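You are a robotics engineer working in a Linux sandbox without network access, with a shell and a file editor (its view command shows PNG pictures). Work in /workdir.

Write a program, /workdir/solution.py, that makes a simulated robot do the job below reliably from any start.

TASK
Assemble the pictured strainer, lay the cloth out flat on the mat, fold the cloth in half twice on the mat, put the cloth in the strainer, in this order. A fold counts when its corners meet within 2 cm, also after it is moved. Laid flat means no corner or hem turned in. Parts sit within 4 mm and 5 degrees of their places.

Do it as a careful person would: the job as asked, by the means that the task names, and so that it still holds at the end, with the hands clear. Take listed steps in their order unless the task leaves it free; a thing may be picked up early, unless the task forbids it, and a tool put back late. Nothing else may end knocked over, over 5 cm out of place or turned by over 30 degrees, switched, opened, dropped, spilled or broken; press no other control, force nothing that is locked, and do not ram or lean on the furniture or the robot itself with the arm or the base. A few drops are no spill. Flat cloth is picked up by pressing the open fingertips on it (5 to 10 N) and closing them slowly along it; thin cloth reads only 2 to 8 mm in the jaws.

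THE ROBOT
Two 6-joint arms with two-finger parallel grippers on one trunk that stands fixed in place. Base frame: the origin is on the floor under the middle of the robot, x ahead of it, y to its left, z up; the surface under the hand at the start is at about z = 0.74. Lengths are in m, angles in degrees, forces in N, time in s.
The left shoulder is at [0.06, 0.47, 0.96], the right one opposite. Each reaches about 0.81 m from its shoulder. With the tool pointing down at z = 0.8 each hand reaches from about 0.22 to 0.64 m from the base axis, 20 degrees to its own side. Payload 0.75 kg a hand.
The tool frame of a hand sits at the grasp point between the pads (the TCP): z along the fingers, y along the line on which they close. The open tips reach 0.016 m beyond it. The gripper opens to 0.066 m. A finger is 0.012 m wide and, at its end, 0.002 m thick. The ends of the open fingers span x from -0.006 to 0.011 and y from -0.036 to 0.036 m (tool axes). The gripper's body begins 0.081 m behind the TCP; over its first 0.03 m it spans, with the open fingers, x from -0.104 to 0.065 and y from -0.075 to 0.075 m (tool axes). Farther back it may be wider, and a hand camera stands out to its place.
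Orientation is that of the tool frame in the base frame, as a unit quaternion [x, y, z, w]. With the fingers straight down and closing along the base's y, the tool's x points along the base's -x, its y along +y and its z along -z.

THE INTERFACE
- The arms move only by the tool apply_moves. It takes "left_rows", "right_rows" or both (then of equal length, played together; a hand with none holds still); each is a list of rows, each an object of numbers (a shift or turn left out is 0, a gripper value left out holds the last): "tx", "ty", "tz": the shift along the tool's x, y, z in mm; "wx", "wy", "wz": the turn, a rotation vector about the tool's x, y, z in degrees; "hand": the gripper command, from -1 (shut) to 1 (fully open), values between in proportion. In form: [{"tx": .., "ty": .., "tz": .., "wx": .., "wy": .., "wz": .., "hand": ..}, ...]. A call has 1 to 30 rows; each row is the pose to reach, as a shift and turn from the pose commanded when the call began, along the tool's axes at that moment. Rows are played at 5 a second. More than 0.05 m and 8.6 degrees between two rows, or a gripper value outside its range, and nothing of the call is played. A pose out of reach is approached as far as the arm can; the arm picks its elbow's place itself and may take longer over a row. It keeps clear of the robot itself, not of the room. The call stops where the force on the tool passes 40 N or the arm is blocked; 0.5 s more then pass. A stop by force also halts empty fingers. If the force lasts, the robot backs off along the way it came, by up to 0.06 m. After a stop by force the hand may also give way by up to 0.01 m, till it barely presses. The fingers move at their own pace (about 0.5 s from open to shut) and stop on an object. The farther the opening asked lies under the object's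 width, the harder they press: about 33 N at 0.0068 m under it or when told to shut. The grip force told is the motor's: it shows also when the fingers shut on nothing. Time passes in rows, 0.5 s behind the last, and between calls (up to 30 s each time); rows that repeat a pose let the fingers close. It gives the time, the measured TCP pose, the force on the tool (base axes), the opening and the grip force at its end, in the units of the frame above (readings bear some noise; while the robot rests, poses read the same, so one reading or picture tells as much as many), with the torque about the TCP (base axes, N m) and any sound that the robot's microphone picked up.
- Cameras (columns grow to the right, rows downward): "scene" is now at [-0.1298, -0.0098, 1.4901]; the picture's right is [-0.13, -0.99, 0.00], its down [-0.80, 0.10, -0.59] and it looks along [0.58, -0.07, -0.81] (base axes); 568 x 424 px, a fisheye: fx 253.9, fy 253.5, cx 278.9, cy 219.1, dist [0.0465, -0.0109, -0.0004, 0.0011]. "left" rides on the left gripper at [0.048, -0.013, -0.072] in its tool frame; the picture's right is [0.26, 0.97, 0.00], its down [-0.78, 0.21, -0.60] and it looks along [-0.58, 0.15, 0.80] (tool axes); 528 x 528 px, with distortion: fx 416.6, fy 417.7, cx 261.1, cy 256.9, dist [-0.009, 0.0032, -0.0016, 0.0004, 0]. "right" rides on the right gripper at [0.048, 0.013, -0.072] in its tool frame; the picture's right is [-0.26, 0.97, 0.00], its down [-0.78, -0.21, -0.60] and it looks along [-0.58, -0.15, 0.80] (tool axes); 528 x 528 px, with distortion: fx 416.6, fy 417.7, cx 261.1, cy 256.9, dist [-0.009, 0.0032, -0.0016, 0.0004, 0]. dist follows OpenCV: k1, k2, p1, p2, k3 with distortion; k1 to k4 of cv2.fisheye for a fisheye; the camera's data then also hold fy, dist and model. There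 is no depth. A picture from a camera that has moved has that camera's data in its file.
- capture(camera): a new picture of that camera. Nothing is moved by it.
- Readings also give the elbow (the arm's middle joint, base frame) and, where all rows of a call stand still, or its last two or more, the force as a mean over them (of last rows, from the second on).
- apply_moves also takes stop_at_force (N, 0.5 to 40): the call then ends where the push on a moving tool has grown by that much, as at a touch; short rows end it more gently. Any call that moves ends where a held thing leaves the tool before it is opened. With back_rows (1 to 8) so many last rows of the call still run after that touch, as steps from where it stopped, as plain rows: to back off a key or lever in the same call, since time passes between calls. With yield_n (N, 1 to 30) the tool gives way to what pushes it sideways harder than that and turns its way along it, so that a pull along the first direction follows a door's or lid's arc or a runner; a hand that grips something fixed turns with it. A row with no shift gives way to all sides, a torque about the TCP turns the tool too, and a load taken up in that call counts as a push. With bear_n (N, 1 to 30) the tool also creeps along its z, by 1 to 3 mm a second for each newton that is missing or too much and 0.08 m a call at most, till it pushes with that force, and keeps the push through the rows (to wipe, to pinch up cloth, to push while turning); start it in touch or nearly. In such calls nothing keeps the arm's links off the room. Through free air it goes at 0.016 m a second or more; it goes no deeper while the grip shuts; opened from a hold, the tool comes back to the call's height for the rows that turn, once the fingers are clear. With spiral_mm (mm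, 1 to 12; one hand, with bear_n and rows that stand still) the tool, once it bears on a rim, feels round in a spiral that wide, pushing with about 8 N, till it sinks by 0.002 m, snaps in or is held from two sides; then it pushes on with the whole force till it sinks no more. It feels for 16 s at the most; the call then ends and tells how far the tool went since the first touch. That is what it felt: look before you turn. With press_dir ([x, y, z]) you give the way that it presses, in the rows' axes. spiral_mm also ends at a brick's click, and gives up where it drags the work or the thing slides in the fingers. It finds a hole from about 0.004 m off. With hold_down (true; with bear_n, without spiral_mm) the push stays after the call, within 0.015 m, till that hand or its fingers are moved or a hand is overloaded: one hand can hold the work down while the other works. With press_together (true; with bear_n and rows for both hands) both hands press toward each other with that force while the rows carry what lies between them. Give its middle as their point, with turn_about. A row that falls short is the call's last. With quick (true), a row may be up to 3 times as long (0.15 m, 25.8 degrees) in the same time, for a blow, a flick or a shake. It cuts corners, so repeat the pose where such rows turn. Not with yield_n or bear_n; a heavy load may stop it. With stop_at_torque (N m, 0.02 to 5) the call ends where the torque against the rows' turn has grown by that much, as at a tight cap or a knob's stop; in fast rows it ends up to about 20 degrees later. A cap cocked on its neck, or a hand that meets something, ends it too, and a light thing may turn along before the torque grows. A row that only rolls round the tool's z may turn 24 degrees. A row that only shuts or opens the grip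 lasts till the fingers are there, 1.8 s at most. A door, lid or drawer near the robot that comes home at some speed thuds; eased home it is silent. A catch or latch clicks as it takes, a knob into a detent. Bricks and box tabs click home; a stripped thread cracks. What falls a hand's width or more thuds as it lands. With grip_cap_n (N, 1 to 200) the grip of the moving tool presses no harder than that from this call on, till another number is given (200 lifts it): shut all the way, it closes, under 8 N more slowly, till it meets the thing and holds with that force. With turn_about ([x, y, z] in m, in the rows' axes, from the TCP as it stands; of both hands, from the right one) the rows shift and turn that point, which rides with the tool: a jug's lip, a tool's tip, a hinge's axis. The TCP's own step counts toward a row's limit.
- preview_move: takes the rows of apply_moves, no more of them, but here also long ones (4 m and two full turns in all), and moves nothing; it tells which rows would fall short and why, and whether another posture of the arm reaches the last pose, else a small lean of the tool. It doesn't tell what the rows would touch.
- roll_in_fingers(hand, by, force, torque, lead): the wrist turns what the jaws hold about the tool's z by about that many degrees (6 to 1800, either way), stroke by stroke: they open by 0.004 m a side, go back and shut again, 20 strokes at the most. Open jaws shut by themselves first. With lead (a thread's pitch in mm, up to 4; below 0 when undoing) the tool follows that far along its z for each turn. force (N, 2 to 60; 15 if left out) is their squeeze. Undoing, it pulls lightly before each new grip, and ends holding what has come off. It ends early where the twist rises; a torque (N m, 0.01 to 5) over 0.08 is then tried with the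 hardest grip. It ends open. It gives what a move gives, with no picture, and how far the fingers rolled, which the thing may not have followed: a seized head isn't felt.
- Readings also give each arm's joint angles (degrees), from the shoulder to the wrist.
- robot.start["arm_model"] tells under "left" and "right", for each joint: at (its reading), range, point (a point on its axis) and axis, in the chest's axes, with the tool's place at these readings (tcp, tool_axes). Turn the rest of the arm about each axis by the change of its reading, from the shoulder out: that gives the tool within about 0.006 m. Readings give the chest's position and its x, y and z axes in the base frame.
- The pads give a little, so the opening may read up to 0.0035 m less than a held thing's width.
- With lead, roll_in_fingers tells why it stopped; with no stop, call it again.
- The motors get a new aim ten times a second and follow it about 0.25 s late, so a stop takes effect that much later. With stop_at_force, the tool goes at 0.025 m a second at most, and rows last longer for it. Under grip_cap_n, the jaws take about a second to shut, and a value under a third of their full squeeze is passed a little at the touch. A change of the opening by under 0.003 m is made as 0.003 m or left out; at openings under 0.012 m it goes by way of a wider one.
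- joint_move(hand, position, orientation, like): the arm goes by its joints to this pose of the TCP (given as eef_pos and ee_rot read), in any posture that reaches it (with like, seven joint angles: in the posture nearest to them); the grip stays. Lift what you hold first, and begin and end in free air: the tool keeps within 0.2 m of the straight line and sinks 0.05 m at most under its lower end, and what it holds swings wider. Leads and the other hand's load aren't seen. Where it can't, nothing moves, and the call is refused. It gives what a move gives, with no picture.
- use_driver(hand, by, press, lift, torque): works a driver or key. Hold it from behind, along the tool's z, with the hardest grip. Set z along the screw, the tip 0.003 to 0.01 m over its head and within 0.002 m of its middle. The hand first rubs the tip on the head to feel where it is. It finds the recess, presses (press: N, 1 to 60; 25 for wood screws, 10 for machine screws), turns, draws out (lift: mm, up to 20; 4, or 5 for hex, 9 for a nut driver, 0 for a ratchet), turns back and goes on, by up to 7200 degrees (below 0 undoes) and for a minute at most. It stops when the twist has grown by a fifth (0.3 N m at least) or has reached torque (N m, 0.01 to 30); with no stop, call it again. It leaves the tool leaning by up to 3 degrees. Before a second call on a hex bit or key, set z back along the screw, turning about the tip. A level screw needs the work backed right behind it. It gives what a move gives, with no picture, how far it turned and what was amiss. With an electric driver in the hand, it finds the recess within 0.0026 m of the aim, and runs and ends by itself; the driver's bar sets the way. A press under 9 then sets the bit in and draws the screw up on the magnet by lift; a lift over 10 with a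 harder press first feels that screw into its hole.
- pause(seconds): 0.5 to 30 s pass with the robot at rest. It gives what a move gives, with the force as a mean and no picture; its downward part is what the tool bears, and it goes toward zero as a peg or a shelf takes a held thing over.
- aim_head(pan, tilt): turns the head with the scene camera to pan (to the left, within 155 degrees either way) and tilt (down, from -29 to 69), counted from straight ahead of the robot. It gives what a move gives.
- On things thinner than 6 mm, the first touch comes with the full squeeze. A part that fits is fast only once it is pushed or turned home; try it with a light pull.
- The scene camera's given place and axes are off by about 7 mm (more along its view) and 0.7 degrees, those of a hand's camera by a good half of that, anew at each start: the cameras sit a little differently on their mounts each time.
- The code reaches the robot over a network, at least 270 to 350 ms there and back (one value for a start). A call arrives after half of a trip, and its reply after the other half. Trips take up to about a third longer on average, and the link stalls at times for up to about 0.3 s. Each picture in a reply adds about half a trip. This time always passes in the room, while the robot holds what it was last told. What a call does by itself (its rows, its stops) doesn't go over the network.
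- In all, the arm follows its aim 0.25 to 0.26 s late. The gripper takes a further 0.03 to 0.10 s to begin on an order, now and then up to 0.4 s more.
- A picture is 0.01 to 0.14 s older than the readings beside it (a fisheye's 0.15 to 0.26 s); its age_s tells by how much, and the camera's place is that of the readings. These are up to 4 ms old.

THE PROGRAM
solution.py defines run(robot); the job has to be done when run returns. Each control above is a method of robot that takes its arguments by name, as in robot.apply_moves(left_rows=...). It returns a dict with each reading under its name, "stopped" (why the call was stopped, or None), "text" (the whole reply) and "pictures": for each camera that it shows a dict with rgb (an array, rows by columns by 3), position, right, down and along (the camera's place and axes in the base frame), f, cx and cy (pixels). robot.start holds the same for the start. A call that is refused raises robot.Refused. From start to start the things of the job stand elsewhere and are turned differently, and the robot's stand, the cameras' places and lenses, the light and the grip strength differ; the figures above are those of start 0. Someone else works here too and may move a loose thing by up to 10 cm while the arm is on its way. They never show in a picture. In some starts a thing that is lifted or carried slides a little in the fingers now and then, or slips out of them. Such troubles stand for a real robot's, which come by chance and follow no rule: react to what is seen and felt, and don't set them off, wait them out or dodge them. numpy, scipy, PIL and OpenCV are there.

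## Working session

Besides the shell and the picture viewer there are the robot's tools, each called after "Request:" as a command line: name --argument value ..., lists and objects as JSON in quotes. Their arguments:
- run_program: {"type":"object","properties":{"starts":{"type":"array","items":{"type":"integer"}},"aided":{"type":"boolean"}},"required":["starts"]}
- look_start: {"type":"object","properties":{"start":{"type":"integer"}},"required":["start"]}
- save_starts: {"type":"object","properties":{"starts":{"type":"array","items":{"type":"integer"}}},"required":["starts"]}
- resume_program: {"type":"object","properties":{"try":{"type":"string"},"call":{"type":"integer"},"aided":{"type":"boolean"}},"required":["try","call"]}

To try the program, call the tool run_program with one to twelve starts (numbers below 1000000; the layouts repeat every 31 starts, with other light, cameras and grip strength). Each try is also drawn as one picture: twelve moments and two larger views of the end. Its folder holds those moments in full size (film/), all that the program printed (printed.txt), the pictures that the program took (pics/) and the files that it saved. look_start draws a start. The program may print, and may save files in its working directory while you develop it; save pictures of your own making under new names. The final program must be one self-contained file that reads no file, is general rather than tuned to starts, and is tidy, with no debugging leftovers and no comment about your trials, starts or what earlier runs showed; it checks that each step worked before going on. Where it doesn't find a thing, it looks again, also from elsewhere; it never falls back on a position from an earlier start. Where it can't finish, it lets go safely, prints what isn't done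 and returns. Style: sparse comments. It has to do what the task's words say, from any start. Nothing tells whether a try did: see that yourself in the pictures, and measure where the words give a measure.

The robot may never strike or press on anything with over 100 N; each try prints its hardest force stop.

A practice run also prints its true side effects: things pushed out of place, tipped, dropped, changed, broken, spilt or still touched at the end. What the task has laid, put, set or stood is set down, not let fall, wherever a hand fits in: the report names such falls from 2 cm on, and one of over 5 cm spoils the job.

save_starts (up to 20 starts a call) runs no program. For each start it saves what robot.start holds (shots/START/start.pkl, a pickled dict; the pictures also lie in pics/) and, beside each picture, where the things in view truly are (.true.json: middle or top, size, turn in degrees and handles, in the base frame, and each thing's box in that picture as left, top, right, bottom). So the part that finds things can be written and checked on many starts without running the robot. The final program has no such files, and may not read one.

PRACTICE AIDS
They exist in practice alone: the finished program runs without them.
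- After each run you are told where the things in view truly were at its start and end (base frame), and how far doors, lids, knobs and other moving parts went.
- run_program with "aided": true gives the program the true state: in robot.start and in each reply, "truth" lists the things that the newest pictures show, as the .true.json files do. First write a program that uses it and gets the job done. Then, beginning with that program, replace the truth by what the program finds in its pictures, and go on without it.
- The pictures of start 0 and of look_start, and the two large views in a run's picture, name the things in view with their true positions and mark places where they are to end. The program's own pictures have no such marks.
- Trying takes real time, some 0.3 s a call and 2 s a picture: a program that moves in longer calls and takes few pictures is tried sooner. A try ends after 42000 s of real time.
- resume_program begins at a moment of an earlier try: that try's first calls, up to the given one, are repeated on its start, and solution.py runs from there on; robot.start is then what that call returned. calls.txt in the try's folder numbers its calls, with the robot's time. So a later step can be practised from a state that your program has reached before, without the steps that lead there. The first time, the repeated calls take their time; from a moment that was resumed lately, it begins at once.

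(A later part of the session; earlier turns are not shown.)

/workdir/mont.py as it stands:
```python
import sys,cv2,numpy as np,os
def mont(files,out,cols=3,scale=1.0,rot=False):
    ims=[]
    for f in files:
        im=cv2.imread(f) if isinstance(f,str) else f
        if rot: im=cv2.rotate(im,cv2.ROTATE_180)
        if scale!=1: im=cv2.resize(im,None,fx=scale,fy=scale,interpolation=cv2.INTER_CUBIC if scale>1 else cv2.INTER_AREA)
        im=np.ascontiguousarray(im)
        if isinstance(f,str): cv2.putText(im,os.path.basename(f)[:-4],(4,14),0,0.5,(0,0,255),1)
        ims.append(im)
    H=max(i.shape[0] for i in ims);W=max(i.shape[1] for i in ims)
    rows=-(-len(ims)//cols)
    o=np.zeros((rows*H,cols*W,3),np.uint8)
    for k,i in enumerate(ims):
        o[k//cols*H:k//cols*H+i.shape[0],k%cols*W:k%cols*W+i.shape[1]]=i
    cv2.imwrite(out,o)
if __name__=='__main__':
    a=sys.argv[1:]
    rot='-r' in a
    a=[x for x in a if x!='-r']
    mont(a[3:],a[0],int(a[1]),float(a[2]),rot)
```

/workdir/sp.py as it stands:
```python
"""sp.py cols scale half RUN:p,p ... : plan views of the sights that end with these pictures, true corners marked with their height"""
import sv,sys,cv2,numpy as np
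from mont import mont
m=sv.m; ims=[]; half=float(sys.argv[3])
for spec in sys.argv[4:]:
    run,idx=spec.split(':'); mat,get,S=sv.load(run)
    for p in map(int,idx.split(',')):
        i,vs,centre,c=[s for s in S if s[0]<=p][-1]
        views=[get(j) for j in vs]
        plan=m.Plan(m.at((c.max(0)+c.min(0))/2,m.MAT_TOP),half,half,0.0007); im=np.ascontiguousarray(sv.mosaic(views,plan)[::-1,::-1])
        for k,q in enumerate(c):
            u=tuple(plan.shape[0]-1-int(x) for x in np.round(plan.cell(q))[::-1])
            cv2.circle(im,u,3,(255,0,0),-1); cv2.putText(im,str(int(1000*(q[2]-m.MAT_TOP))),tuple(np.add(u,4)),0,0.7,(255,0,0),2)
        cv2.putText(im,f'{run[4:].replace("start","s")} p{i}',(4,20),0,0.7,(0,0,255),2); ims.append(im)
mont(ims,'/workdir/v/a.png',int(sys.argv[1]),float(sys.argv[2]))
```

Request:
run_program --starts '[0,1,2,3,4,5,6,7,9,10,11,12]' --aided true

```text
start 0: the program ran to its end; ended at 814 s after 362 calls; force stops 0; side effects: strain sieve on the floor; picture: runs/020_start0/film.png
truly, at the start (base frame, m): bearer rail middle [0.568, -0.399, 0.757], turned -91.0 degrees; bearer rail middle [0.756, -0.447, 0.757], turned -93.0 degrees; bearer rail middle [0.659, -0.173, 0.757], turned -86.0 degrees; strainer middle [0.387, 0.274, 0.758], turned -86.0 degrees; cloth middle [0.605, 0.208, 0.757], its own corners [[0.647, 0.301, 0.741], [0.632, 0.202, 0.741], [0.604, 0.084, 0.748], [0.618, 0.283, 0.747]], 27% lying open; mat top [0.453, -0.05, 0.744], turned 90.0 degrees; strain sieve top [0.387, 0.274, 0.751], turned -86.0 degrees; stoneware dish middle [0.398, -0.375, 0.765], turned -90.0 degrees
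truly, at the end (base frame, m): bearer rail middle [0.568, -0.399, 0.757], turned -91.0 degrees; bearer rail middle [0.756, -0.447, 0.757], turned -93.0 degrees; bearer rail middle [0.659, -0.173, 0.757], turned -86.0 degrees; strainer middle [0.183, 0.601, 0.108], turned -170.0 degrees; cloth middle [0.471, -0.004, 0.759], its own corners [[0.388, -0.053, 0.753], [0.431, 0.092, 0.745], [0.414, 0.038, 0.755], [0.428, -0.051, 0.746]], 27% lying open; mat top [0.453, -0.05, 0.744], turned 90.0 degrees; stoneware dish middle [0.398, -0.375, 0.765], turned -90.0 degrees
FAILED the cloth could not be laid flat

start 1: the program ran to its end; ended at 859 s after 359 calls; force stops 1, the hardest at 51 N; side effects: none; picture: runs/020_start1/film.png
truly, at the start (base frame, m): bearer rail middle [0.558, -0.252, 0.757], turned -96.0 degrees; bearer rail middle [0.716, -0.315, 0.757], turned -87.0 degrees; bearer rail middle [0.633, -0.25, 0.757], turned -81.0 degrees; strainer middle [0.381, 0.395, 0.758], turned -84.0 degrees; cloth middle [0.584, 0.402, 0.755], its own corners [[0.677, 0.468, 0.742], [0.644, 0.372, 0.741], [0.53, 0.336, 0.741], [0.572, 0.469, 0.774]], 31% lying open; mat top [0.453, 0.1, 0.744], turned 90.0 degrees; strain sieve top [0.381, 0.395, 0.751], turned -84.0 degrees
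truly, at the end (base frame, m): bearer rail middle [0.558, -0.252, 0.757], turned -96.0 degrees; bearer rail middle [0.716, -0.315, 0.757], turned -87.0 degrees; bearer rail middle [0.633, -0.25, 0.757], turned -81.0 degrees; strainer middle [0.376, 0.517, 0.758], turned -86.0 degrees; cloth middle [0.379, 0.027, 0.764], its own corners [[0.459, 0.03, 0.749], [0.37, -0.005, 0.746], [0.419, 0.042, 0.745], [0.391, 0.044, 0.784]], 19% lying open; mat top [0.453, 0.1, 0.744], turned 90.0 degrees; strain sieve top [0.376, 0.517, 0.751], turned -86.0 degrees; stoneware dish middle [0.398, -0.225, 0.765], turned -90.0 degrees
FAILED the cloth could not be laid flat

start 2: the program ran to its end; ended at 900 s after 401 calls; force stops 1, the hardest at 41 N; side effects: none; picture: runs/020_start2/film.png
truly, at the start (base frame, m): bearer rail middle [0.565, -0.299, 0.757], turned -91.0 degrees; bearer rail middle [0.603, -0.27, 0.757], turned -90.0 degrees; bearer rail middle [0.685, -0.237, 0.757], turned -92.0 degrees; strainer middle [0.386, 0.444, 0.758], turned -179.0 degrees; cloth middle [0.571, 0.336, 0.757], its own corners [[0.643, 0.421, 0.741], [0.642, 0.331, 0.744], [0.532, 0.228, 0.742], [0.58, 0.382, 0.762]], 27% lying open; mat top [0.453, 0.05, 0.744], turned 90.0 degrees; strain sieve top [0.386, 0.444, 0.751], turned -179.0 degrees; stoneware dish middle [0.398, -0.275, 0.765], turned -90.0 degrees; leaflet middle [0.794, 0.161, 0.873], turned -94.0 degrees
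truly, at the end (base frame, m): bearer rail middle [0.565, -0.299, 0.757], turned -91.0 degrees; bearer rail middle [0.603, -0.27, 0.757], turned -90.0 degrees; bearer rail middle [0.685, -0.237, 0.757], turned -92.0 degrees; strainer middle [0.37, 0.583, 0.758], turned -179.0 degrees; cloth middle [0.35, 0.051, 0.744], its own corners [[0.23, 0.202, 0.749], [0.212, -0.065, 0.723], [0.466, -0.099, 0.745], [0.489, 0.157, 0.759]], 95% lying open; mat top [0.453, 0.05, 0.744], turned 90.0 degrees; strain sieve top [0.37, 0.583, 0.751], turned -179.0 degrees; stoneware dish middle [0.398, -0.275, 0.765], turned -90.0 degrees

start 3: the program ran to its end; ended at 835 s after 357 calls; force stops 0; side effects: none; picture: runs/020_start3/film.png
truly, at the start (base frame, m): bearer rail middle [0.552, -0.363, 0.757], turned -89.0 degrees; bearer rail middle [0.601, -0.381, 0.757], turned -90.0 degrees; bearer rail middle [0.692, -0.368, 0.757], turned -91.0 degrees; strainer middle [0.378, 0.307, 0.758], turned 7.0 degrees; cloth middle [0.599, 0.244, 0.757], its own corners [[0.668, 0.329, 0.741], [0.64, 0.242, 0.741], [0.576, 0.154, 0.741], [0.602, 0.232, 0.781]], 29% lying open; mat top [0.453, -0.05, 0.744], turned 90.0 degrees; strain sieve top [0.378, 0.307, 0.751], turned 7.0 degrees
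truly, at the end (base frame, m): bearer rail middle [0.552, -0.363, 0.757], turned -89.0 degrees; bearer rail middle [0.601, -0.381, 0.757], turned -90.0 degrees; bearer rail middle [0.692, -0.368, 0.757], turned -91.0 degrees; cloth middle [0.427, 0.0, 0.761], its own corners [[0.491, -0.081, 0.754], [0.44, 0.003, 0.747], [0.348, 0.045, 0.745], [0.486, -0.013, 0.745]], 23% lying open; mat top [0.453, -0.05, 0.744], turned 90.0 degrees; stoneware dish middle [0.398, -0.375, 0.765], turned -90.0 degrees
FAILED the cloth could not be laid flat

start 4: the program ran to its end; ended at 898 s after 409 calls; force stops 0; side effects: none; picture: runs/020_start4/film.png
truly, at the start (base frame, m): bearer rail middle [0.549, -0.298, 0.757], turned -89.0 degrees; bearer rail middle [0.6, -0.284, 0.757], turned -87.0 degrees; bearer rail middle [0.706, -0.346, 0.757], turned -76.0 degrees; strainer middle [0.381, 0.453, 0.758], turned 7.0 degrees; cloth middle [0.604, 0.359, 0.758], its own corners [[0.682, 0.435, 0.741], [0.678, 0.334, 0.741], [0.567, 0.3, 0.741], [0.618, 0.408, 0.765]], 28% lying open; mat top [0.453, 0.05, 0.744], turned 90.0 degrees; strain sieve top [0.381, 0.453, 0.751], turned 7.0 degrees; stoneware dish middle [0.398, -0.275, 0.765], turned -90.0 degrees; leaflet middle [0.728, 0.028, 0.873], turned -90.0 degrees
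truly, at the end (base frame, m): bearer rail middle [0.549, -0.298, 0.757], turned -89.0 degrees; bearer rail middle [0.6, -0.284, 0.757], turned -87.0 degrees; bearer rail middle [0.706, -0.346, 0.757], turned -76.0 degrees; strainer middle [0.365, 0.622, 0.758], turned 7.0 degrees; cloth middle [0.411, -0.006, 0.759], its own corners [[0.44, -0.006, 0.745], [0.39, -0.067, 0.749], [0.398, -0.047, 0.749], [0.384, -0.019, 0.749]], 26% lying open; mat top [0.453, 0.05, 0.744], turned 90.0 degrees; strain sieve top [0.365, 0.622, 0.751], turned 7.0 degrees; stoneware dish middle [0.398, -0.275, 0.765], turned -90.0 degrees
FAILED the cloth could not be laid flat

start 5: the program ran to its end; ended at 884 s after 365 calls; force stops 0; side effects: none; picture: runs/020_start5/film.png
truly, at the start (base frame, m): bearer rail middle [0.554, -0.361, 0.757], turned -89.0 degrees; bearer rail middle [0.635, -0.387, 0.757], turned -93.0 degrees; bearer rail middle [0.71, -0.41, 0.757], turned 96.0 degrees; strainer middle [0.372, 0.295, 0.758], turned -94.0 degrees; cloth middle [0.617, 0.239, 0.763], its own corners [[0.661, 0.328, 0.741], [0.643, 0.229, 0.741], [0.601, 0.123, 0.746], [0.646, 0.312, 0.765]], 22% lying open; mat top [0.453, -0.05, 0.744], turned 90.0 degrees; strain sieve top [0.372, 0.295, 0.751], turned -94.0 degrees; stoneware dish middle [0.398, -0.375, 0.765], turned -90.0 degrees
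truly, at the end (base frame, m): bearer rail middle [0.554, -0.361, 0.757], turned -89.0 degrees; bearer rail middle [0.635, -0.387, 0.757], turned -93.0 degrees; bearer rail middle [0.71, -0.41, 0.757], turned 96.0 degrees; cloth middle [0.465, 0.0, 0.761], its own corners [[0.492, 0.014, 0.745], [0.5, 0.046, 0.75], [0.428, 0.006, 0.751], [0.553, -0.019, 0.747]], 26% lying open; mat top [0.453, -0.05, 0.744], turned 90.0 degrees; stoneware dish middle [0.398, -0.375, 0.765], turned -90.0 degrees
FAILED the cloth could not be laid flat

start 6: the program ran to its end; ended at 853 s after 361 calls; force stops 0; side effects: strain sieve on the floor; picture: runs/020_start6/film.png
truly, at the start (base frame, m): bearer rail middle [0.553, -0.373, 0.757], turned -87.0 degrees; bearer rail middle [0.603, -0.385, 0.757], turned -89.0 degrees; bearer rail middle [0.682, -0.332, 0.757], turned -92.0 degrees; strainer middle [0.375, 0.323, 0.758], turned 84.0 degrees; cloth middle [0.613, 0.262, 0.758], its own corners [[0.685, 0.328, 0.741], [0.648, 0.24, 0.741], [0.573, 0.196, 0.749], [0.603, 0.341, 0.757]], 23% lying open; mat top [0.453, -0.05, 0.744], turned 90.0 degrees; strain sieve top [0.375, 0.323, 0.751], turned 84.0 degrees; stoneware dish middle [0.398, -0.375, 0.765], turned -90.0 degrees
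truly, at the end (base frame, m): bearer rail middle [0.553, -0.373, 0.757], turned -87.0 degrees; bearer rail middle [0.603, -0.385, 0.757], turned -89.0 degrees; bearer rail middle [0.682, -0.332, 0.757], turned -92.0 degrees; cloth middle [0.353, -0.038, 0.752], its own corners [[0.42, -0.082, 0.748], [0.296, -0.198, 0.745], [0.477, -0.012, 0.747], [0.303, 0.126, 0.741]], 45% lying open; mat top [0.453, -0.05, 0.744], turned 90.0 degrees

start 7: the simulator could not run this start; take another

start 9: the simulator could not run this start; take another

start 10: the program ran to its end; ended at 861 s after 363 calls; force stops 0; side effects: none; picture: runs/020_start10/film.png
truly, at the start (base frame, m): bearer rail middle [0.553, -0.378, 0.757], turned -89.0 degrees; bearer rail middle [0.626, -0.403, 0.757], turned -81.0 degrees; bearer rail middle [0.718, -0.412, 0.757], turned 87.0 degrees; strainer middle [0.389, 0.314, 0.758], turned 0.0 degrees; cloth middle [0.626, 0.264, 0.758], its own corners [[0.682, 0.347, 0.741], [0.649, 0.247, 0.741], [0.588, 0.17, 0.761], [0.64, 0.342, 0.743]], 25% lying open; mat top [0.453, -0.05, 0.744], turned 90.0 degrees; strain sieve top [0.389, 0.314, 0.751], turned 0.0 degrees
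truly, at the end (base frame, m): bearer rail middle [0.553, -0.378, 0.757], turned -89.0 degrees; bearer rail middle [0.626, -0.403, 0.757], turned -81.0 degrees; bearer rail middle [0.718, -0.412, 0.757], turned 87.0 degrees; cloth middle [0.435, -0.008, 0.765], its own corners [[0.342, 0.034, 0.749], [0.352, -0.065, 0.746], [0.416, -0.002, 0.749], [0.458, 0.043, 0.745]], 20% lying open; mat top [0.453, -0.05, 0.744], turned 90.0 degrees; stoneware dish middle [0.398, -0.375, 0.765], turned -90.0 degrees
FAILED the cloth could not be laid flat

start 11: the program ran to its end; ended at 823 s after 359 calls; force stops 0; side effects: none; picture: runs/020_start11/film.png
truly, at the start (base frame, m): bearer rail middle [0.549, -0.353, 0.757], turned 88.0 degrees; bearer rail middle [0.602, -0.261, 0.757], turned -95.0 degrees; bearer rail middle [0.673, -0.314, 0.757], turned -93.0 degrees; strainer middle [0.38, 0.384, 0.758], turned -85.0 degrees; cloth middle [0.59, 0.355, 0.762], its own corners [[0.643, 0.438, 0.741], [0.619, 0.343, 0.741], [0.57, 0.251, 0.743], [0.612, 0.408, 0.742]], 23% lying open; mat top [0.453, 0.05, 0.744], turned 90.0 degrees; strain sieve top [0.38, 0.384, 0.751], turned -85.0 degrees; stoneware dish middle [0.398, -0.275, 0.765], turned -90.0 degrees
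truly, at the end (base frame, m): bearer rail middle [0.549, -0.353, 0.757], turned 88.0 degrees; bearer rail middle [0.602, -0.261, 0.757], turned -95.0 degrees; bearer rail middle [0.673, -0.314, 0.757], turned -93.0 degrees; strainer middle [0.379, 0.395, 0.758], turned -87.0 degrees; cloth middle [0.435, -0.013, 0.758], its own corners [[0.448, -0.031, 0.749], [0.468, -0.088, 0.745], [0.391, -0.073, 0.745], [0.37, 0.001, 0.765]], 26% lying open; mat top [0.453, 0.05, 0.744], turned 90.0 degrees; strain sieve top [0.379, 0.395, 0.751], turned -87.0 degrees; stoneware dish middle [0.398, -0.275, 0.765], turned -90.0 degrees
FAILED the cloth could not be laid flat

start 12: the program crashed; ended at 11 s after 9 calls; force stops 0; side effects: none; picture: runs/020_start12/film.png
truly, at the start (base frame, m): bearer rail middle [0.56, -0.265, 0.757], turned -93.0 degrees; bearer rail middle [0.609, -0.264, 0.757], turned -89.0 degrees; bearer rail middle [0.651, -0.279, 0.757], turned -91.0 degrees; strainer middle [0.383, 0.339, 0.758], turned -87.0 degrees; cloth middle [0.575, 0.386, 0.759], its own corners [[0.629, 0.476, 0.741], [0.616, 0.379, 0.741], [0.563, 0.301, 0.741], [0.611, 0.422, 0.762]], 26% lying open; mat top [0.453, 0.05, 0.744], turned 90.0 degrees; strain sieve top [0.383, 0.339, 0.751], turned -87.0 degrees; stoneware dish middle [0.398, -0.275, 0.765], turned -90.0 degrees
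truly, at the end (base frame, m): bearer rail middle [0.56, -0.265, 0.757], turned -93.0 degrees; bearer rail middle [0.609, -0.264, 0.757], turned -89.0 degrees; bearer rail middle [0.651, -0.279, 0.757], turned -91.0 degrees; strainer middle [0.383, 0.339, 0.758], turned -87.0 degrees; cloth middle [0.575, 0.386, 0.759], its own corners [[0.629, 0.476, 0.741], [0.616, 0.379, 0.741], [0.563, 0.301, 0.741], [0.611, 0.422, 0.762]], 26% lying open; mat top [0.453, 0.05, 0.744], turned 90.0 degrees; strain sieve top [0.383, 0.339, 0.751], turned -87.0 degrees; stoneware dish middle [0.398, -0.275, 0.765], turned -90.0 degrees
Traceback (most recent call last):
  File "solution.py", line 2160, in run
    fn(Recorder(robot))
    ~~^^^^^^^^^^^^^^^^^
  File "solution.py", line 2334, in run
    mat = calibrate(rig)
  File "solution.py", line 805, in calibrate
    mat, scene = find_mat(rig)
                 ~~~~~~~~^^^^^
  File "solution.py", line 758, in find_mat
    raise Failed('the mat was not found')
<run_path>.Failed: the mat was not found
```

```bash
cd /workdir && python3 sumr.py 020 0 1 2 4 | cut -c1-220; sort -k4 -n /tmp/mem.txt | tail -2
```

```text
== runs/020_start0
58/p22 open 0.27 Cl off5 P1.8 kite0.27 tip 2 0.09 tip 2 0.10 ! ! ! !the hands are in each other's wa F
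82/p27 open 0.29 Cl off2 P1.8 kite0.28 tip 1 0.04 tip 1 0.06 STOP:arm F STOP:arm
102/p30 open 0.19 Cl off15 P2.6 kite0.2 tip 9 0.09 tip 9 0.03 STOP:arm F STOP:arm
127/p35 open 0.21 Cl off76 P2.1 kite0.18 STOP:arm F STOP:arm
148/p38 open 0.24 Cl off37 P0.0 P0.0 F
166/p40 open 0.24 Cl off26 P6.8 kite0.17 STOP:arm F STOP:arm
188/p43 open 0.25 Cl off19 P2.3 kite0.18 tip 10 0.03 tip 10 0.04 STOP:arm F STOP:arm
209/p46 open 0.22 Cl off0 P0.0 P2.1 kite0.29 tip 8 0.09 tip 8 0.02 ! ! ! !the hands are in each other's wa F
236/p49 open 0.34 Cl off131 P0.0 P0.0 F
255/p51 open 0.34 Cl off95 P3.4 kite0.17 STOP:arm F STOP:arm
276/p54 open 0.22 Cl off78 P7.8 kite0.16 tip 54 0.07 tip 54 0.08 STOP:arm F STOP:arm
297/p57 open 0.29 Cl off6 P2.6 kite0.18 tip 21 0.03 tip 21 0.03 STOP:arm F STOP:arm STOP:arm
318/p60 open 0.23 Cl off55 P9.1 kite0.15 tip 54 0.08 tip 54 0.05 STOP:arm F STOP:arm
339/p63 open 0.18 Cl off7 P2.6 kite0.12 tip 39 0.04 tip 39 0.03 tip 2 0.03 tip 2 0.05 STOP:arm F STOP:arm
== runs/020_start1
 STOP:stopped in row 14 (left hand): the force on the tool
56/p20 open 0.31 Cl off3 P2.2 kite0.24 tip 43 0.05 tip 43 0.04 tip 6 0.02 tip 6 0.01 STOP:arm F STOP:arm STOP:arm
82/p26 open 0.23 Cl off14 P3.0 kite0.13 tip 40 0.02 tip 40 0.04 tip 48 0.04 tip 48 0.03 STOP:arm F STOP:arm STOP:arm
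103/p29 open 0.19 Cl off4 P2.6 kite0.15 STOP:arm F STOP:arm STOP:arm
124/p32 open 0.2 Cl off10 P7.0 kite0.31 tip 35 0.07 tip 35 0.07 ! ! ! !the hands are in each other's wa F
146/p35 open 0.33 Cl off39 P2.2 kite0.23 STOP:arm F STOP:arm
167/p38 open 0.22 Cl off58 P2.6 kite0.18 STOP:arm F STOP:arm STOP:arm
187/p41 open 0.21 Cl off28 P2.2 kite0.21 STOP:arm F STOP:arm
209/p44 open 0.21 Cl off65 P2.6 kite0.16 tip 60 0.03 tip 60 0.04 STOP:arm F STOP:arm STOP:arm
231/p47 open 0.19 Cl off12 P2.2 kite0.19 tip 57 0.13 tip 57 0.06 tip 8 0.05 tip 8 0.05 STOP:arm F STOP:arm STOP:arm
253/p50 open 0.2 Cl off9 P7.8 kite0.15 STOP:arm F STOP:arm STOP:arm
274/p53 open 0.24 Cl off56 P2.2 kite0.2 tip 66 0.03 tip 66 0.06 STOP:arm F STOP:arm STOP:arm
296/p56 open 0.2 Cl off27 P7.0 kite0.14 tip 37 0.01 tip 37 0.03 STOP:arm F STOP:arm
318/p59 open 0.17 Cl off62 P1.1 P0.0 F
337/p61 open 0.18 Cl off45 P2.2 kite0.18 tip 35 0.06 tip 35 0.06 tip 39 0.06 tip 39 0.12 STOP:arm F STOP:arm STOP:arm
== runs/020_start2
 STOP:stopped in row 11 (left hand): the force on the tool
59/p22 open 0.27 Cl off2 P1.1 P1.4 kite0.25 STOP:arm F STOP:arm
90/p28 open 0.23 Cl off33 P1.4 kite0.22 STOP:arm F STOP:arm
111/p31 open 0.21 Cl off38 P5.0 kite0.12 STOP:arm F STOP:arm
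132/p34 open 0.2 Cl off1 P2.2 kite0.24 tip 31 0.03 tip 31 0.08 ! ! ! !the hands are in each other's wa F
155/p37 open 0.31 Cl off1 P2.2 kite0.26 tip 6 0.08 tip 6 0.10 P8.6 str0.202>0.194 STOP:left hand out of reach, approached as far as the arm F
191/p42 open 0.89 H1R4 (5.90 4.7 13, 4) (6.56 15. 7, 4) (6.56 8.6 4, 7) P1.8/2.2 T
208/p44 open 0.89 H0R5 (5.10 11. 1, 3) (5.16 11. 1, 3) (5.22 inf 20, 1) (5.22 inf 1, 20) P1.8/1.8 T
248/p48 open 0.96 H1R5 (5.18 11. 1, 8) (6.14 13. 8, 2) (6.14 9.3 2, 8) (6.54 inf 11, 1) (6.54 inf 1, 11) P2.9/3.2 T
296/p56 open 0.88
325/p60 FLAT open 0.98 top 0.759 [[233, 147, 6], [227, -121, 6], [496, -136, 1], [495, 123, 15]] sides [268 270 259 26 !the hands do not reach across th
332/p64 FOLD1 open 0.98 gaps [] most 385 [[233, 147, 6], [227, -121, 6], [496, -136, 1], [496, 123, 15]]
332/p64 open 0.98
332/p64 FLAT open 0.98 top 0.759 [[233, 147, 6], [227, -121, 6], [496, -136, 1], [495, 123, 15]] sides [268 270 259 26 !the hands do not reach across th
338/p68 FOLD1 open 0.98 gaps [] most 385 [[233, 147, 6], [227, -121, 6], [496, -136, 1], [496, 123, 15]]
338/p68 open 0.98
338/p68 FLAT open 0.98 top 0.759 [[233, 147, 6], [227, -121, 6], [496, -136, 1], [495, 123, 15]] sides [268 270 259 26 P0.0/2.2 P0.0 P0.0
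365/p72 FOLD1 open 0.97 gaps [([-263, 21, -1], 0), ([-262, 32, -10], 5)] most 383 [[233, 147, 5], [224, -120, 0], [487
365/p72 open 0.97
365/p72 FLAT open 0.97 top 0.759 [[233, 147, 5], [224, -120, 0], [487, -141, 1], [496, 115, 15]] sides [267 264 257 26 !the hands do not reach across th
371/p76 FOLD1 open 0.97 gaps [] most 383 [[233, 147, 5], [224, -120, 0], [487, -141, 1], [496, 115, 15]]
371/p76 open 0.97
371/p76 FLAT open 0.97 top 0.759 [[233, 147, 5], [224, -120, 0], [487, -141, 1], [496, 115, 15]] sides [267 264 257 26 P0.0/2.2 P0.0 P0.0
401/p80 FOLD1 open 0.95 gaps [([-254, 32, -22], -21), ([-259, 43, -10], 5)] most 382 [[234, 150, 5], [219, -117, -21],
401/p80 open 0.95
== runs/020_start4
72/p25 open 0.28 Cl off4 P2.2 kite0.26 tip 0 0.04 tip 0 0.08 ! ! ! !the hands are in each other's wa F
97/p30 open 0.29 Cl off1 P8.8 kite0.26 tip 6 0.02 tip 6 0.13 P2.5 str0.227>0.300 STOP:slip F
135/p35 open 0.22 Cl off27 P2.2 kite0.19 STOP:arm F STOP:arm STOP:arm
160/p40 open 0.24 Cl off4 P1.5 kite0.3 tip 25 0.13 tip 25 0.08 P3.2 str0.259>0.283 T
193/p45 open 0.41 H1R5 (8.63 11. 57, 45) STOP:right hand out of reach, approached as far as the ar F
209/p49 open 0.42 Cl off8 P1.3 P1.7 kite0.27 tip 17 0.03 tip 17 0.07 ! ! ! !the hands are in each other's wa F
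241/p54 open 0.31 Cl off57 P3.1 kite0.21 tip 2 0.02 tip 2 0.05 STOP:arm F STOP:arm
263/p57 open 0.22 Cl off99 P2.8 kite0.12 STOP:arm F STOP:arm STOP:arm
283/p60 open 0.24 Cl off0 P2.1 kite0.21 tip 49 0.06 tip 49 0.06 tip 10 0.06 tip 10 0.03 STOP:arm F STOP:arm STOP:arm
304/p63 open 0.18 Cl off2 P1.8 kite0.25 tip 8 0.02 tip 8 0.01 STOP:arm F STOP:arm STOP:arm
326/p66 open 0.21 Cl off60 P2.2 kite0.16 tip 38 0.12 tip 38 0.04 tip 31 0.05 tip 31 0.03 STOP:arm F STOP:arm
347/p69 open 0.24 Cl off63 P0.0 P0.0 F
367/p71 open 0.23 Cl off13 P6.7 kite0.13 STOP:arm F STOP:arm
388/p74 open 0.27 Cl off13 P4.3 kite0.13 tip 27 0.03 tip 27 0.04 STOP:arm F STOP:arm
23:33:56 Mem: 3984 3954 100 13 109 30
23:34:26 Mem: 3984 3964 111 13 67 20
```

```bash
cd /workdir && sed -n 1,60p runs/020_start4/dbg.txt | cut -c1-220; cat src/30_calibration.py
```

```text
[39 76s p17] calib 0.06 0 0.2117 0.7332
[39 76s p17] calib 0.04 0 0.157 0.4668
[39 76s p17] calib 0.025 0 0.1544 0.5292
[39 76s p17] calib 0.012 0 0.1564 0.4792
[39 76s p17] calib 0.006 640 0.2138 0.7247
[39 76s p17] calib 0.004 637 0.1796 0.6967
[39 76s p17] calib 0.003 638 0.1533 0.6931
[39 76s p17] errors [-0.2185 -0.1916  0.3823 -0.0746 -0.2615 -0.1436  0.215   0.1795  0.3326  0.2512 -0.3014  0.6624  0.2029 -0.018  -0.1509 -0.5111 -1.5183 -0.0685 -0.6504  0.4315  0.2849 -1.2266  0.3951  0.5731
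  0.8595 -0.1388 -0.258  -1.7549  0.3694 -0.7601  0.9316  0.8858 -1.8346  0.9098 -0.4147 -0.1295  1.0276 -0.2471 -1.0588 -0.5315  0.0663 -0.0912  0.064  -0.2112 -0.143 ] [0.4499 0.0452 0.744 ]
[42 83s p18] sieve 0.8481768 0.9194 [0.3812 0.4491 0.74  ] 6.6784 [{'name': 'strainer', 'centre': [0.381, 0.453, 0.758], 'size': [0.216, 0.216, 0.036], 'yaw': 7.0, 'tilt': 0, 'foot_top_z': [0.74, 0.776]}]
[44 87s p19] sieve again 1.0 [-0.5 -0.9  0.  -0.  -0.   0. ]
[49 93s p19] at grasp [-0.8  0.6  0.9 -0.1  0.3  0.1] 0.0234 0.024
[50 94s p19] gripped 0.0 25.1 [-0.6  0.8 -1.3 -0.1  0.1  0. ]
[55 102s p20] sieve 0.7994293 0.902 [0.3992 0.5088 0.74  ] 7.3475 [{'name': 'strainer', 'centre': [0.399, 0.513, 0.758], 'size': [0.216, 0.216, 0.036], 'yaw': 8.0, 'tilt': 0, 'foot_top_z': [0.74, 0.776]}]
[57 104s p21] sieve 0.9649545 0.9701 [0.3995 0.5087 0.74  ] 7.3361 [{'name': 'strainer', 'centre': [0.399, 0.513, 0.758], 'size': [0.216, 0.216, 0.036], 'yaw': 8.0, 'tilt': 0, 'foot_top_z': [0.74, 0.776]}]
[59 108s p22] sieve again 1.0 [-0.5  1.3  0.  -0.   0.   0.3]
[61 111s p22] at grasp [-0.5  0.2 -0.1  0.3  0.2  0.2] 0.0244 0.024
[62 113s p22] gripped 0.0064 32.5 [-0.9  0.1 -1.  -0.1  0.1 -0.1]
[67 124s p22] VARIANT 4 0 {'hem': 0, 'hem_release': 0, 'way': 180, 'opening': 0.04, 'release': 5, 'two': 2, 'two_opening': 0.05, 'two_press': 8, 'two_release': 2, 'stow': 0, 'anchor': 0.062, 'iron': 4, 'all': 1}
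[72 129s p25] STATE open 0.28 top 0.797 [[682, 383, -3], [677, 282, -3], [566, 249, -3], [617, 357, 21]] sides [101 116 122  73]
[72 129s p25] CORNER left [0.6859 0.4272 0.741 ] 3.9563 off 4 3.0117
[77 139s p25] pressed [('left', array([ 2.5,  1.3,  3.9,  0. , -0.7,  0.4]), [-0.6, 0.7, 7.0], array([-0.9,  0.1, -0.3]), 19)]
[78 141s p25] pinched [('left', 0.0022, array([0.9, 0.8, 4. ]))] [42]
[81 153s p25] hanging open 0.09 top 1.141 [[284, -125, 376], [313, -140, 148], [250, -126, 42], [321, -146, 168]] sides [230 124 146 212]
[81 153s p25] back 0.7727
[84 163s p26] kite open 0.26 top 0.948 [[600, 57, 182], [606, 36, 1], [400, -44, 9], [615, 87, 1]] sides [182 221 252 184]
[84 163s p26] tip [0.3998 0.0025 0.745 ] off 0 0.0421 88.6794 inf
[84 163s p26] tip [0.3998 0.0025 0.745 ] off 0 0.0805 88.6794 0.8376
[84 163s p26] NO WAY
[85 166s p26] NO WAY
[86 167s p26] NO WAY
[87 168s p26] TROUBLE the hands are in each other's way
[87 168s p26] STEP corner False [2.1, 65.9]
[89 173s p26] opened open 0.29 top 0.807 [[552, 51, 19], [605, 35, 1], [402, -45, 9], [615, 87, 1]] sides [ 58 219 250  74]
[97 185s p30] STATE open 0.29 top 0.807 [[552, 51, 19], [605, 35, 1], [402, -45, 9], [615, 87, 1]] sides [ 58 219 250  74]
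[97 185s p30] CORNER left [0.4024 0.0012 0.745 ] 2.2092 off 1 0.6218
[104 201s p30] pressed [('left', array([-0.2,  0.1,  0.2, -0.1, -0.1,  0.2]), [-0.5, 1.1, 8.1], array([-0.9, -0.4,  0. ]), 0)]
[105 208s p30] pinched [('left', 0.0088, array([-0.8,  0.9,  0.1]))] [42]
[107 214s p30] hanging open 0.1 top 1.134 [[281, -66, 13], [215, -159, 143], [277, -114, 385], [208, -141, 126]] sides [173 254 269 155]
[107 214s p30] back 0.9633
[110 225s p31] kite open 0.26 top 0.95 [[379, -28, 1], [592, -1, 2], [594, 68, 202], [549, -19, 1]] sides [215 212 224 170]
[110 225s p31] tip [0.3845 0.0197 0.745 ] off 6 0.025 102.0633 inf
[110 225s p31] tip [0.3845 0.0197 0.745 ] off 6 0.1334 102.0633 1.5652
[115 233s p31] pressed [('right', array([-2.2,  1.3,  1.9,  0.2,  0.3, -0.1]), [1.8, 1.7, 5.6], array([-0.7, -0.5, -0.5]), 27)]
[116 241s p31] pinched [('right', 0.0025, array([-1.2, -3.4,  2.2]))] [32]
[118 246s p31] stretching 0.2478 0.2469 [8.7, 2.5]
[119 247s p31] stretching 0.2678 0.2643 [8.8, 2.5]
[120 248s p31] stretching 0.2878 0.2804 [8.8, 2.5]
[121 249s p31] stretching 0.3078 0.2942 [9.0, 2.5]
[122 251s p31] stretching 0.3278 0.3006 [4.5, 2.5]
[122 251s p31] stretched 0.2278 0.3006 [4.5, 2.5]
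[122 251s p31] taut open 0.13 top 1.014 [[441, -164, 187], [478, -35, 163], [493, 193, 266], [480, 44, 63]] sides [136 251 252 245]
[123 253s p31] STOPPED stopped in row 3 (left hand): the held thing left the tool; the commanded pose is now the measured one
[123 253s p31] STEP corner False [0.0, 2.5]
[125 257s p31] opened open 0.22 top 0.793 [[501, -138, 12], [585, -47, 22], [602, -1, 6], [497, -165, 1]] sides [124  52 195  29]
[135 269s p35] STATE open 0.22 top 0.793 [[500, -140, 15], [585, -47, 22], [602, -1, 6], [497, -165, 1]] sides [126  52 195  29]
[135 269s p35] CORNER left [ 0.5051 -0.068   0.741 ] 5.4497 off 27 2.0363
[141 281s p35] pressed [('left', array([ 1.2,  1.4,  3.6,  0.1, -0.1,  0.2]), [-2.5, 3.1, 6.1], array([-0.5,  0.6, -0.6]), 40)]
[142 289s p35] pinched [('left', 0.0022, array([3. , 4.6, 4. ]))] [42]
[144 297s p35] hanging open 0.12 top 1.137 [[286, -117, 311], [304, -156, 232], [179, -115, 100], [273, -101, 128]] sides [ 90 186  99 184]


# ---------------------------------------------------------------- calibration on the mat

ON_TABLE = [0.02, 0.02, 1e-5, 1e-5, 1e-5, 0.1]
MAT = Shape([[(-175, -175, -4), (175, 175, 0)]], woodiness, lambda p: np.abs(p[:, :2]).min(1) < 155, spacing=10)
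MAT_OFF_SIEVE = Shape(MAT.boxes * 1000, woodiness, lambda p: (np.abs(p[:, :2]).min(1) < 155) & (p[:, 1] < 140), spacing=10)
MAT_HALF = 0.175
MAT_COLOUR = np.exp([0.24, 0.0, -0.44])
# Point looked at (from the mat's middle, y toward the arm), yaw from the arm's bearing, lean, sideways lean, distance.
CALIBRATION_VIEWS = [(-0.02, 0.03, 0, 5, 0, 0.42), (-0.10, 0.10, -50, -15, 10, 0.30), (0.04, 0.08, 45, 0, -15, 0.30),
                     (-0.06, 0.02, 10, 25, 0, 0.24), (-0.08, 0.08, 95, -10, -20, 0.32), (0.03, 0.10, -90, -10, 22, 0.28),
                     (-0.10, 0.11, 0, -28, 0, 0.24), (0.00, 0.02, -35, 12, 25, 0.34)]


def find_mat(rig):
    for tilt in (45, 52, 38):
        rig.take(rig.robot.aim_head(pan=0, tilt=tilt))
        view = rig.look()
        plan = Plan([0.5, 0, MAT_TOP], 0.4, 0.7, 0.003)
        wood, _ = plan.map(view, woodiness(view))
        mask = largest(cv2.morphologyEx((wood > 0.5).astype(np.uint8), cv2.MORPH_OPEN, disc(13)))
        if mask.any():
            centre, size, angle = plan.box(mask)
            if np.abs(size - 2 * MAT_HALF).max() < 0.06:
                return pose(centre, spin(wrap(angle, 90))), view
    raise Failed('the mat was not found')


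def white_balance(views, mat):
    plan = Plan(mat[:3, 3], 0.13, 0.13, 0.01)
    colours = np.concatenate([rgb[seen] for rgb, seen in (plan.map(view, view.raw) for view in views)])
    colours = colours[(colours.max(1) < 245) & (colours.min(1) > 40)]
    if len(colours) < 50:
        return np.ones(3)
    return np.clip(MAT_COLOUR / np.median(colours / colours[:, 1:2], 0), 0.85, 1.15)


def cork_matches(views, mat, span):
    """Pairs of rays, from two views each, that meet the same spot of the mat's grain."""
    plan, half = Plan(mat[:3, 3], 0.19, 0.19, 0.0008), 20
    grain, clear, detail = [], [], []
    for view in views:
        grey, wood, seen = plan.map(view, view.raw[..., 1:].mean(2), woodiness(view))
        detail.append((view.eye[2] - MAT_TOP) / norm(plan.points - view.eye) ** 2)
        good = seen & (blur(wood, 2) > 0.3) & (detail[-1] > 1.2)
        grain.append((blur(grey, 1.2) - blur(grey, 5)) * good)
        clear.append(cv2.erode(good.astype(np.uint8), np.ones((2 * half + 7,) * 2)))
    spots = [[] for _ in views]
    pairs = []
    for i, j in itertools.product(range(62, plan.shape[0] - 61, 35), repeat=2):
        seen = [k for k in range(len(views)) if clear[k][i, j]]
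        if len(seen) < 2:
            continue
        first = max(seen, key=lambda k: detail[k][i, j])
        patch = grain[first][i - half:i + half + 1, j - half:j + half + 1]
        spots[first].append((i, j))
        for k in set(seen) - {first}:
            wide = half + span
            score = cv2.matchTemplate(grain[k][i - wide:i + wide + 1, j - wide:j + wide + 1], patch, cv2.TM_CCOEFF_NORMED)
            a, b = np.unravel_index(np.argmax(score), score.shape)
            if score[a, b] > 0.45 and 0 < min(a, b) and max(a, b) < 2 * span:
                fine = [(s[0] - s[2]) / (2 * (s[0] - 2 * s[1] + s[2]) - 1e-9) for s in (score[a - 1:a + 2, b], score[a, b - 1:b + 2])]
                spots[k].append((i + a - span + fine[0], j + b - span + fine[1]))
                pairs.append([(first, len(spots[first]) - 1), (k, len(spots[k]) - 1)])
    rays = [view.own_rays(view.project(plan.place(s))) if s else np.zeros((0, 3)) for view, s in zip(views, spots)]
    offsets = np.cumsum([0] + [len(s) for s in spots])
    return rays, np.array([[offsets[k] + n for k, n in pair] for pair in pairs], int).reshape(-1, 2)


def calibrate(rig):
    """Find the errors of both arms and all cameras from pictures of the mat. Returns the mat's pose."""
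    rig.park()
    mat, scene = find_mat(rig)
    rig.scene_balance = white_balance([scene], mat)
    views = []
    for arm in rig.arms:
        own = []
        for dx, dy, yaw, lean, sideways, distance in CALIBRATION_VIEWS:
            for inward in np.arange(0, 0.2, 0.02):
                target = mat[:3, 3] + [dx, dy * arm.side, 0]
                target -= toward(arm.bearing(target)) * inward
                look = arm.bearing(target) + yaw * arm.side
                R = turn(toward(look) * np.radians(-sideways * arm.side)) @ tool_down(look, lean)
                T = arm.viewpoint(target, R, distance)
                if arm.reach(T, margin=6) is not None:
                    rig.travel({arm: T})
                    own.append(rig.look(arm))
                    break
        rig.park(arm)
        brightest = np.sort([blur(view.raw.max(2), 1) for view in own], 0)[-2]
        arm.fingers = cv2.dilate(cv2.morphologyEx((brightest < 105).astype(np.uint8), cv2.MORPH_OPEN, disc(4)), disc(4)) > 0
        arm.balance = white_balance(own, mat)
        for view in own:
            view.hidden = arm.fingers
            view.develop(arm.balance)
        views += own
    scene.develop(rig.scene_balance)

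    def use(x):
        for arm, errors in zip(rig.arms, (x[:18], x[18:36])):
            arm.set_errors(errors * ERROR_SPREAD)
        for view in views:
            view.T = view.arm.tool(view.q) @ view.arm.mount
        rig.scene_error = x[36:42] * np.r_[[0.006] * 3, [0.01] * 3]
        scene.T = nudged(scene.given, rig.scene_error)
        return nudged(mat, np.r_[x[42:44] * 0.03, 0, 0, 0, x[44] * 0.05])

    def residuals(x):
        S = use(x)
        r = [misfit(view, S, edges) / 2 for view, edges in zip(views + [scene], outlines)]
        if len(pairs):
            spots = np.concatenate([view.land(own, MAT_TOP) for view, own in zip(views, rays)])
            r.append((spots[pairs[:, 0]] - spots[pairs[:, 1]])[:, :2].ravel() / 0.0008)
        return np.concatenate(r)

    x = np.zeros(45)
    x = x + DBG.get('x0', 0)  # DBG
    for coarse in (MAT_OFF_SIEVE, MAT, MAT_OFF_SIEVE, MAT):
        pairs = []
        for reach, span, scale in ((0.06, 0, 15), (0.04, 0, 6), (0.025, 0, 3), (0.012, 0, 2),
                                   (0.006, 24, 2), (0.004, 16, 1), (0.003, 6, 0.4)):
            S = use(x)
            outlines = [(MAT if span else coarse).edges(view, S, reach, innermost=True) for view in views + [scene]]
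            if span:
                rays, pairs = cork_matches(views, S, span)
            x = least_squares(residuals, x, scale, 3)
            dbg('calib', reach, len(pairs), np.median(np.abs(residuals(x))), np.percentile(np.abs(residuals(x)), 90))  # DBG
        if np.percentile(np.abs(residuals(x)), 90) < 1.2:
            break
    if np.median(np.abs(residuals(x))) > 0.6:
        raise Failed('the arms could not be calibrated on the mat')
    dbg('errors', x, use(x)[:3, 3])  # DBG
    return use(x)
```

```bash
cd /workdir && awk 'NR%6==1{print $1,$4,$8}' /tmp/mem.txt | head -50 | tr '\n' ';'; echo; ls -la --time-style=full-iso runs/020_start{0,4,2,7,12}/dbg.txt; ls runs/020_start12/pics | head; tail -3 runs/020_start7/dbg.txt | cut -c1-150; tail -1 runs/020_start4/dbg.txt
```

```text
23:02:55 378 3606;23:05:55 2715 1268;23:08:55 2759 1224;23:11:55 2783 1201;23:14:55 2867 1117;23:17:56 2925 1059;23:20:56 3223 761;23:23:56 3368 616;23:26:56 3580 404;23:29:56 3688 296;23:32:56 3913 71;23:45:43 3745 238;23:48:51 3568 415;23:51:51 3299 685;23:54:51 2912 1072;23:57:51 2264 1720;00:00:51 341 3643;00:03:51 343 3641;00:06:51 282 3702;00:09:51 283 3701;00:12:51 285 3699;00:15:51 287 3697;00:18:52 288 3696;00:21:52 285 3699;00:24:52 282 3702;00:27:52 281 3703;00:30:52 281 3703;00:33:52 281 3702;00:36:52 281 3703;00:39:52 286 3697;00:42:52 285 3699;00:45:53 284 3700;00:48:53 283 3701;00:51:53 282 3702;00:54:53 282 3702;00:57:53 281 3703;01:00:53 280 3703;01:03:53 280 3704;01:06:54 279 3705;01:09:54 279 3705;01:12:54 283 3701;01:15:54 283 3701;01:18:54 283 3701;01:21:54 283 3701;
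-rw-r--r-- 1 agent agent 18877 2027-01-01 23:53:37.070356866 +0000 runs/020_start0/dbg.txt
-rw-r--r-- 1 agent agent   456 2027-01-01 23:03:47.938871242 +0000 runs/020_start12/dbg.txt
-rw-r--r-- 1 agent agent 20812 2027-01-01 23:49:52.478347393 +0000 runs/020_start2/dbg.txt
-rw-r--r-- 1 agent agent 20714 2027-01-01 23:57:46.050367368 +0000 runs/020_start4/dbg.txt
-rw-r--r-- 1 agent agent 14010 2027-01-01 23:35:36.418311286 +0000 runs/020_start7/dbg.txt
000_left.json
000_left.png
000_right.json
000_right.png
000_scene.json
000_scene.png
006_scene.json
006_scene.png
008_scene.json
008_scene.png
[271 640s p51] opened open 0.18 top 0.814 [[471, 4, 8], [425, 105, 16], [451, -13, 1], [508, 50, 4]] sides [111 122  85  59]
[277 647s p53] STATE open 0.18 top 0.814 [[471, 4, 8], [425, 105, 16], [451, -13, 1], [508, 50, 4]] sides [111 122  85  59]
[277 647s p53] CORNER left [0.5535 0.0096 0.745 ] 6.6132 off 47 3.7093
[409 896s p77] cpu 75.28
```

```bash
cd /workdir && python3 - <<'E'
import cv2,glob,numpy as np
fs=sorted(glob.glob('runs/020_start12/pics/*scene.png'))
print(fs)
ims=[cv2.imread(f) for f in fs[-3:]]
cv2.imwrite('v/a.png',np.hstack(ims))
E
```

```text
['runs/020_start12/pics/000_scene.png', 'runs/020_start12/pics/006_scene.png', 'runs/020_start12/pics/008_scene.png', 'runs/020_start12/pics/010_scene.png']
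```

View /workdir/v/a.png

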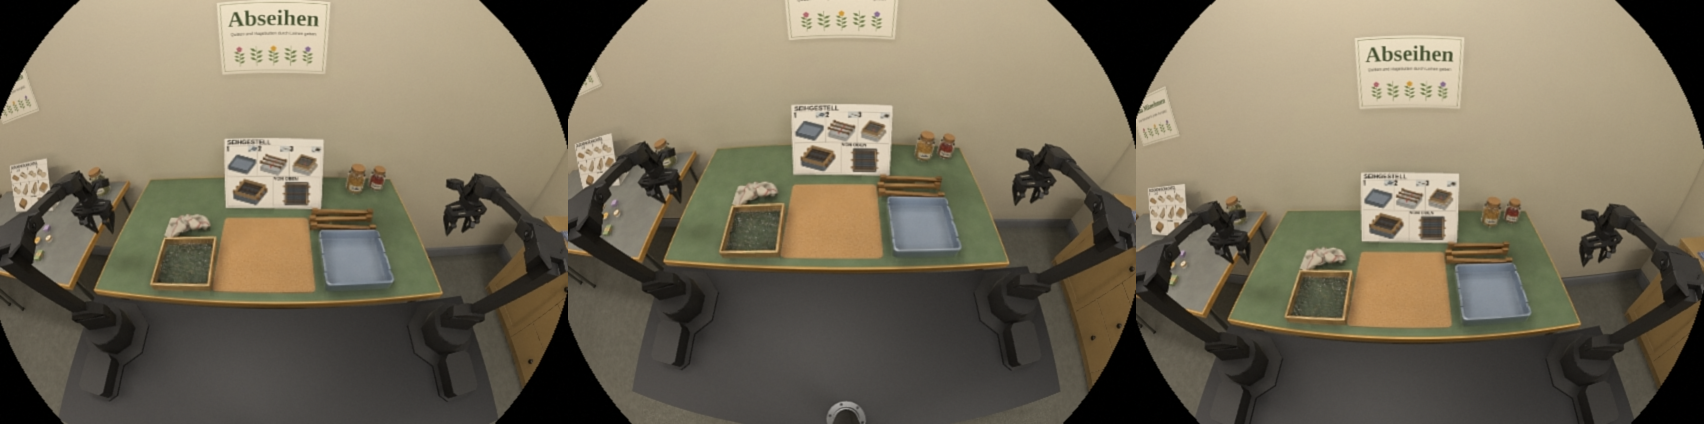

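```bash
cd /workdir && for s in 0 1 2 3 4 5 6 10 11; do grep -m2 -E "\] (hanging|back|kite)" runs/020_start$s/dbg.txt >/dev/null; grep -E "\] (hanging|back|kite)" runs/020_start$s/dbg.txt | head -3 | cut -c1-140; done; python3 sp.py 3 0.75 0.2 $(for s in 0 1 2 3 4 5 6 10 11; do echo 020_start$s:$(grep -m1 "\] kite" runs/020_start$s/dbg.txt | sed -E 's/.* p([0-9]+)\].*/\1/'); done)
```

```text
[66 132s p22] hanging open 0.11 top 1.134 [[317, -84, 25], [291, -15, 140], [257, -62, 388], [290, -12, 147]] sides [137 255 248 144]
[66 132s p22] back 0.5232
[69 142s p23] kite open 0.27 top 0.951 [[421, -10, 1], [496, 110, 1], [583, 117, 207], [548, 155, 1]] sides [142 224 212 208]
[65 128s p20] hanging open 0.12 top 1.134 [[285, -112, 390], [235, -89, 139], [287, -175, 33], [270, -78, 157]] sides [257 146 158 236]
[65 128s p20] back -0.7552
[68 138s p21] kite open 0.24 top 0.948 [[609, 16, 204], [528, 15, 3], [423, -87, 1], [546, 21, 4]] sides [217 146 163 210]
[73 139s p22] hanging open 0.11 top 1.127 [[281, -98, 19], [272, -121, 119], [269, -138, 379], [334, -93, 156]] sides [103 261 237 147]
[73 139s p22] back 0.9902
[76 149s p23] kite open 0.25 top 0.94 [[424, -39, 1], [540, 12, 2], [591, 39, 190], [506, 94, 7]] sides [127 197 209 157]
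[69 141s p22] hanging open 0.11 top 1.144 [[287, -50, 376], [275, -47, 166], [315, -98, 65], [236, -27, 184]] sides [210 120 160 200]
[69 141s p22] back -0.7814
[72 150s p23] kite open 0.21 top 0.956 [[611, 132, 187], [543, 124, 1], [475, -12, 1], [521, 129, 1]] sides [198 152 148 207]
[81 153s p25] hanging open 0.09 top 1.141 [[284, -125, 376], [313, -140, 148], [250, -126, 42], [321, -146, 168]] sides [230 124 146 212]
[81 153s p25] back 0.7727
[84 163s p26] kite open 0.26 top 0.948 [[600, 57, 182], [606, 36, 1], [400, -44, 9], [615, 87, 1]] sides [182 221 252 184]
[69 142s p22] hanging open 0.11 top 1.136 [[290, -44, 379], [282, -24, 143], [226, -67, 133], [276, -49, 385]] sides [237  71 257  16]
[69 142s p22] back -0.6634
[72 152s p23] kite open 0.17 top 0.949 [[610, 132, 191], [559, 127, 2], [482, 54, 1], [597, 127, 197]] sides [196 107 239  16]
[66 135s p22] hanging open 0.11 top 1.134 [[273, -75, 378], [281, -104, 145], [273, -33, 32], [268, -100, 158]] sides [235 134 143 221]
[66 135s p22] back 0.8138
[69 145s p23] kite open 0.28 top 0.947 [[597, 106, 190], [608, 101, 8], [415, 35, 1], [611, 110, 1]] sides [182 204 210 190]
[67 144s p22] hanging open 0.1 top 1.134 [[284, -56, 380], [293, -32, 150], [265, -80, 21], [209, -115, 155]] sides [231 140 149 244]
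[67 144s p22] back -0.9448
[70 154s p23] kite open 0.26 top 0.947 [[606, 123, 192], [532, 52, 1], [383, 14, 1], [482, 116, 4]] sides [217 154 142 225]
[70 136s p22] hanging open 0.14 top 1.139 [[285, -114, 385], [279, -151, 147], [219, -138, 40], [212, -131, 155]] sides [241 123 115 242]
[70 136s p22] back -0.9975
[73 146s p23] kite open 0.23 top 0.951 [[609, 63, 197], [550, 31, 2], [361, -58, 7], [552, 55, 1]] sides [206 209 222 204]
```

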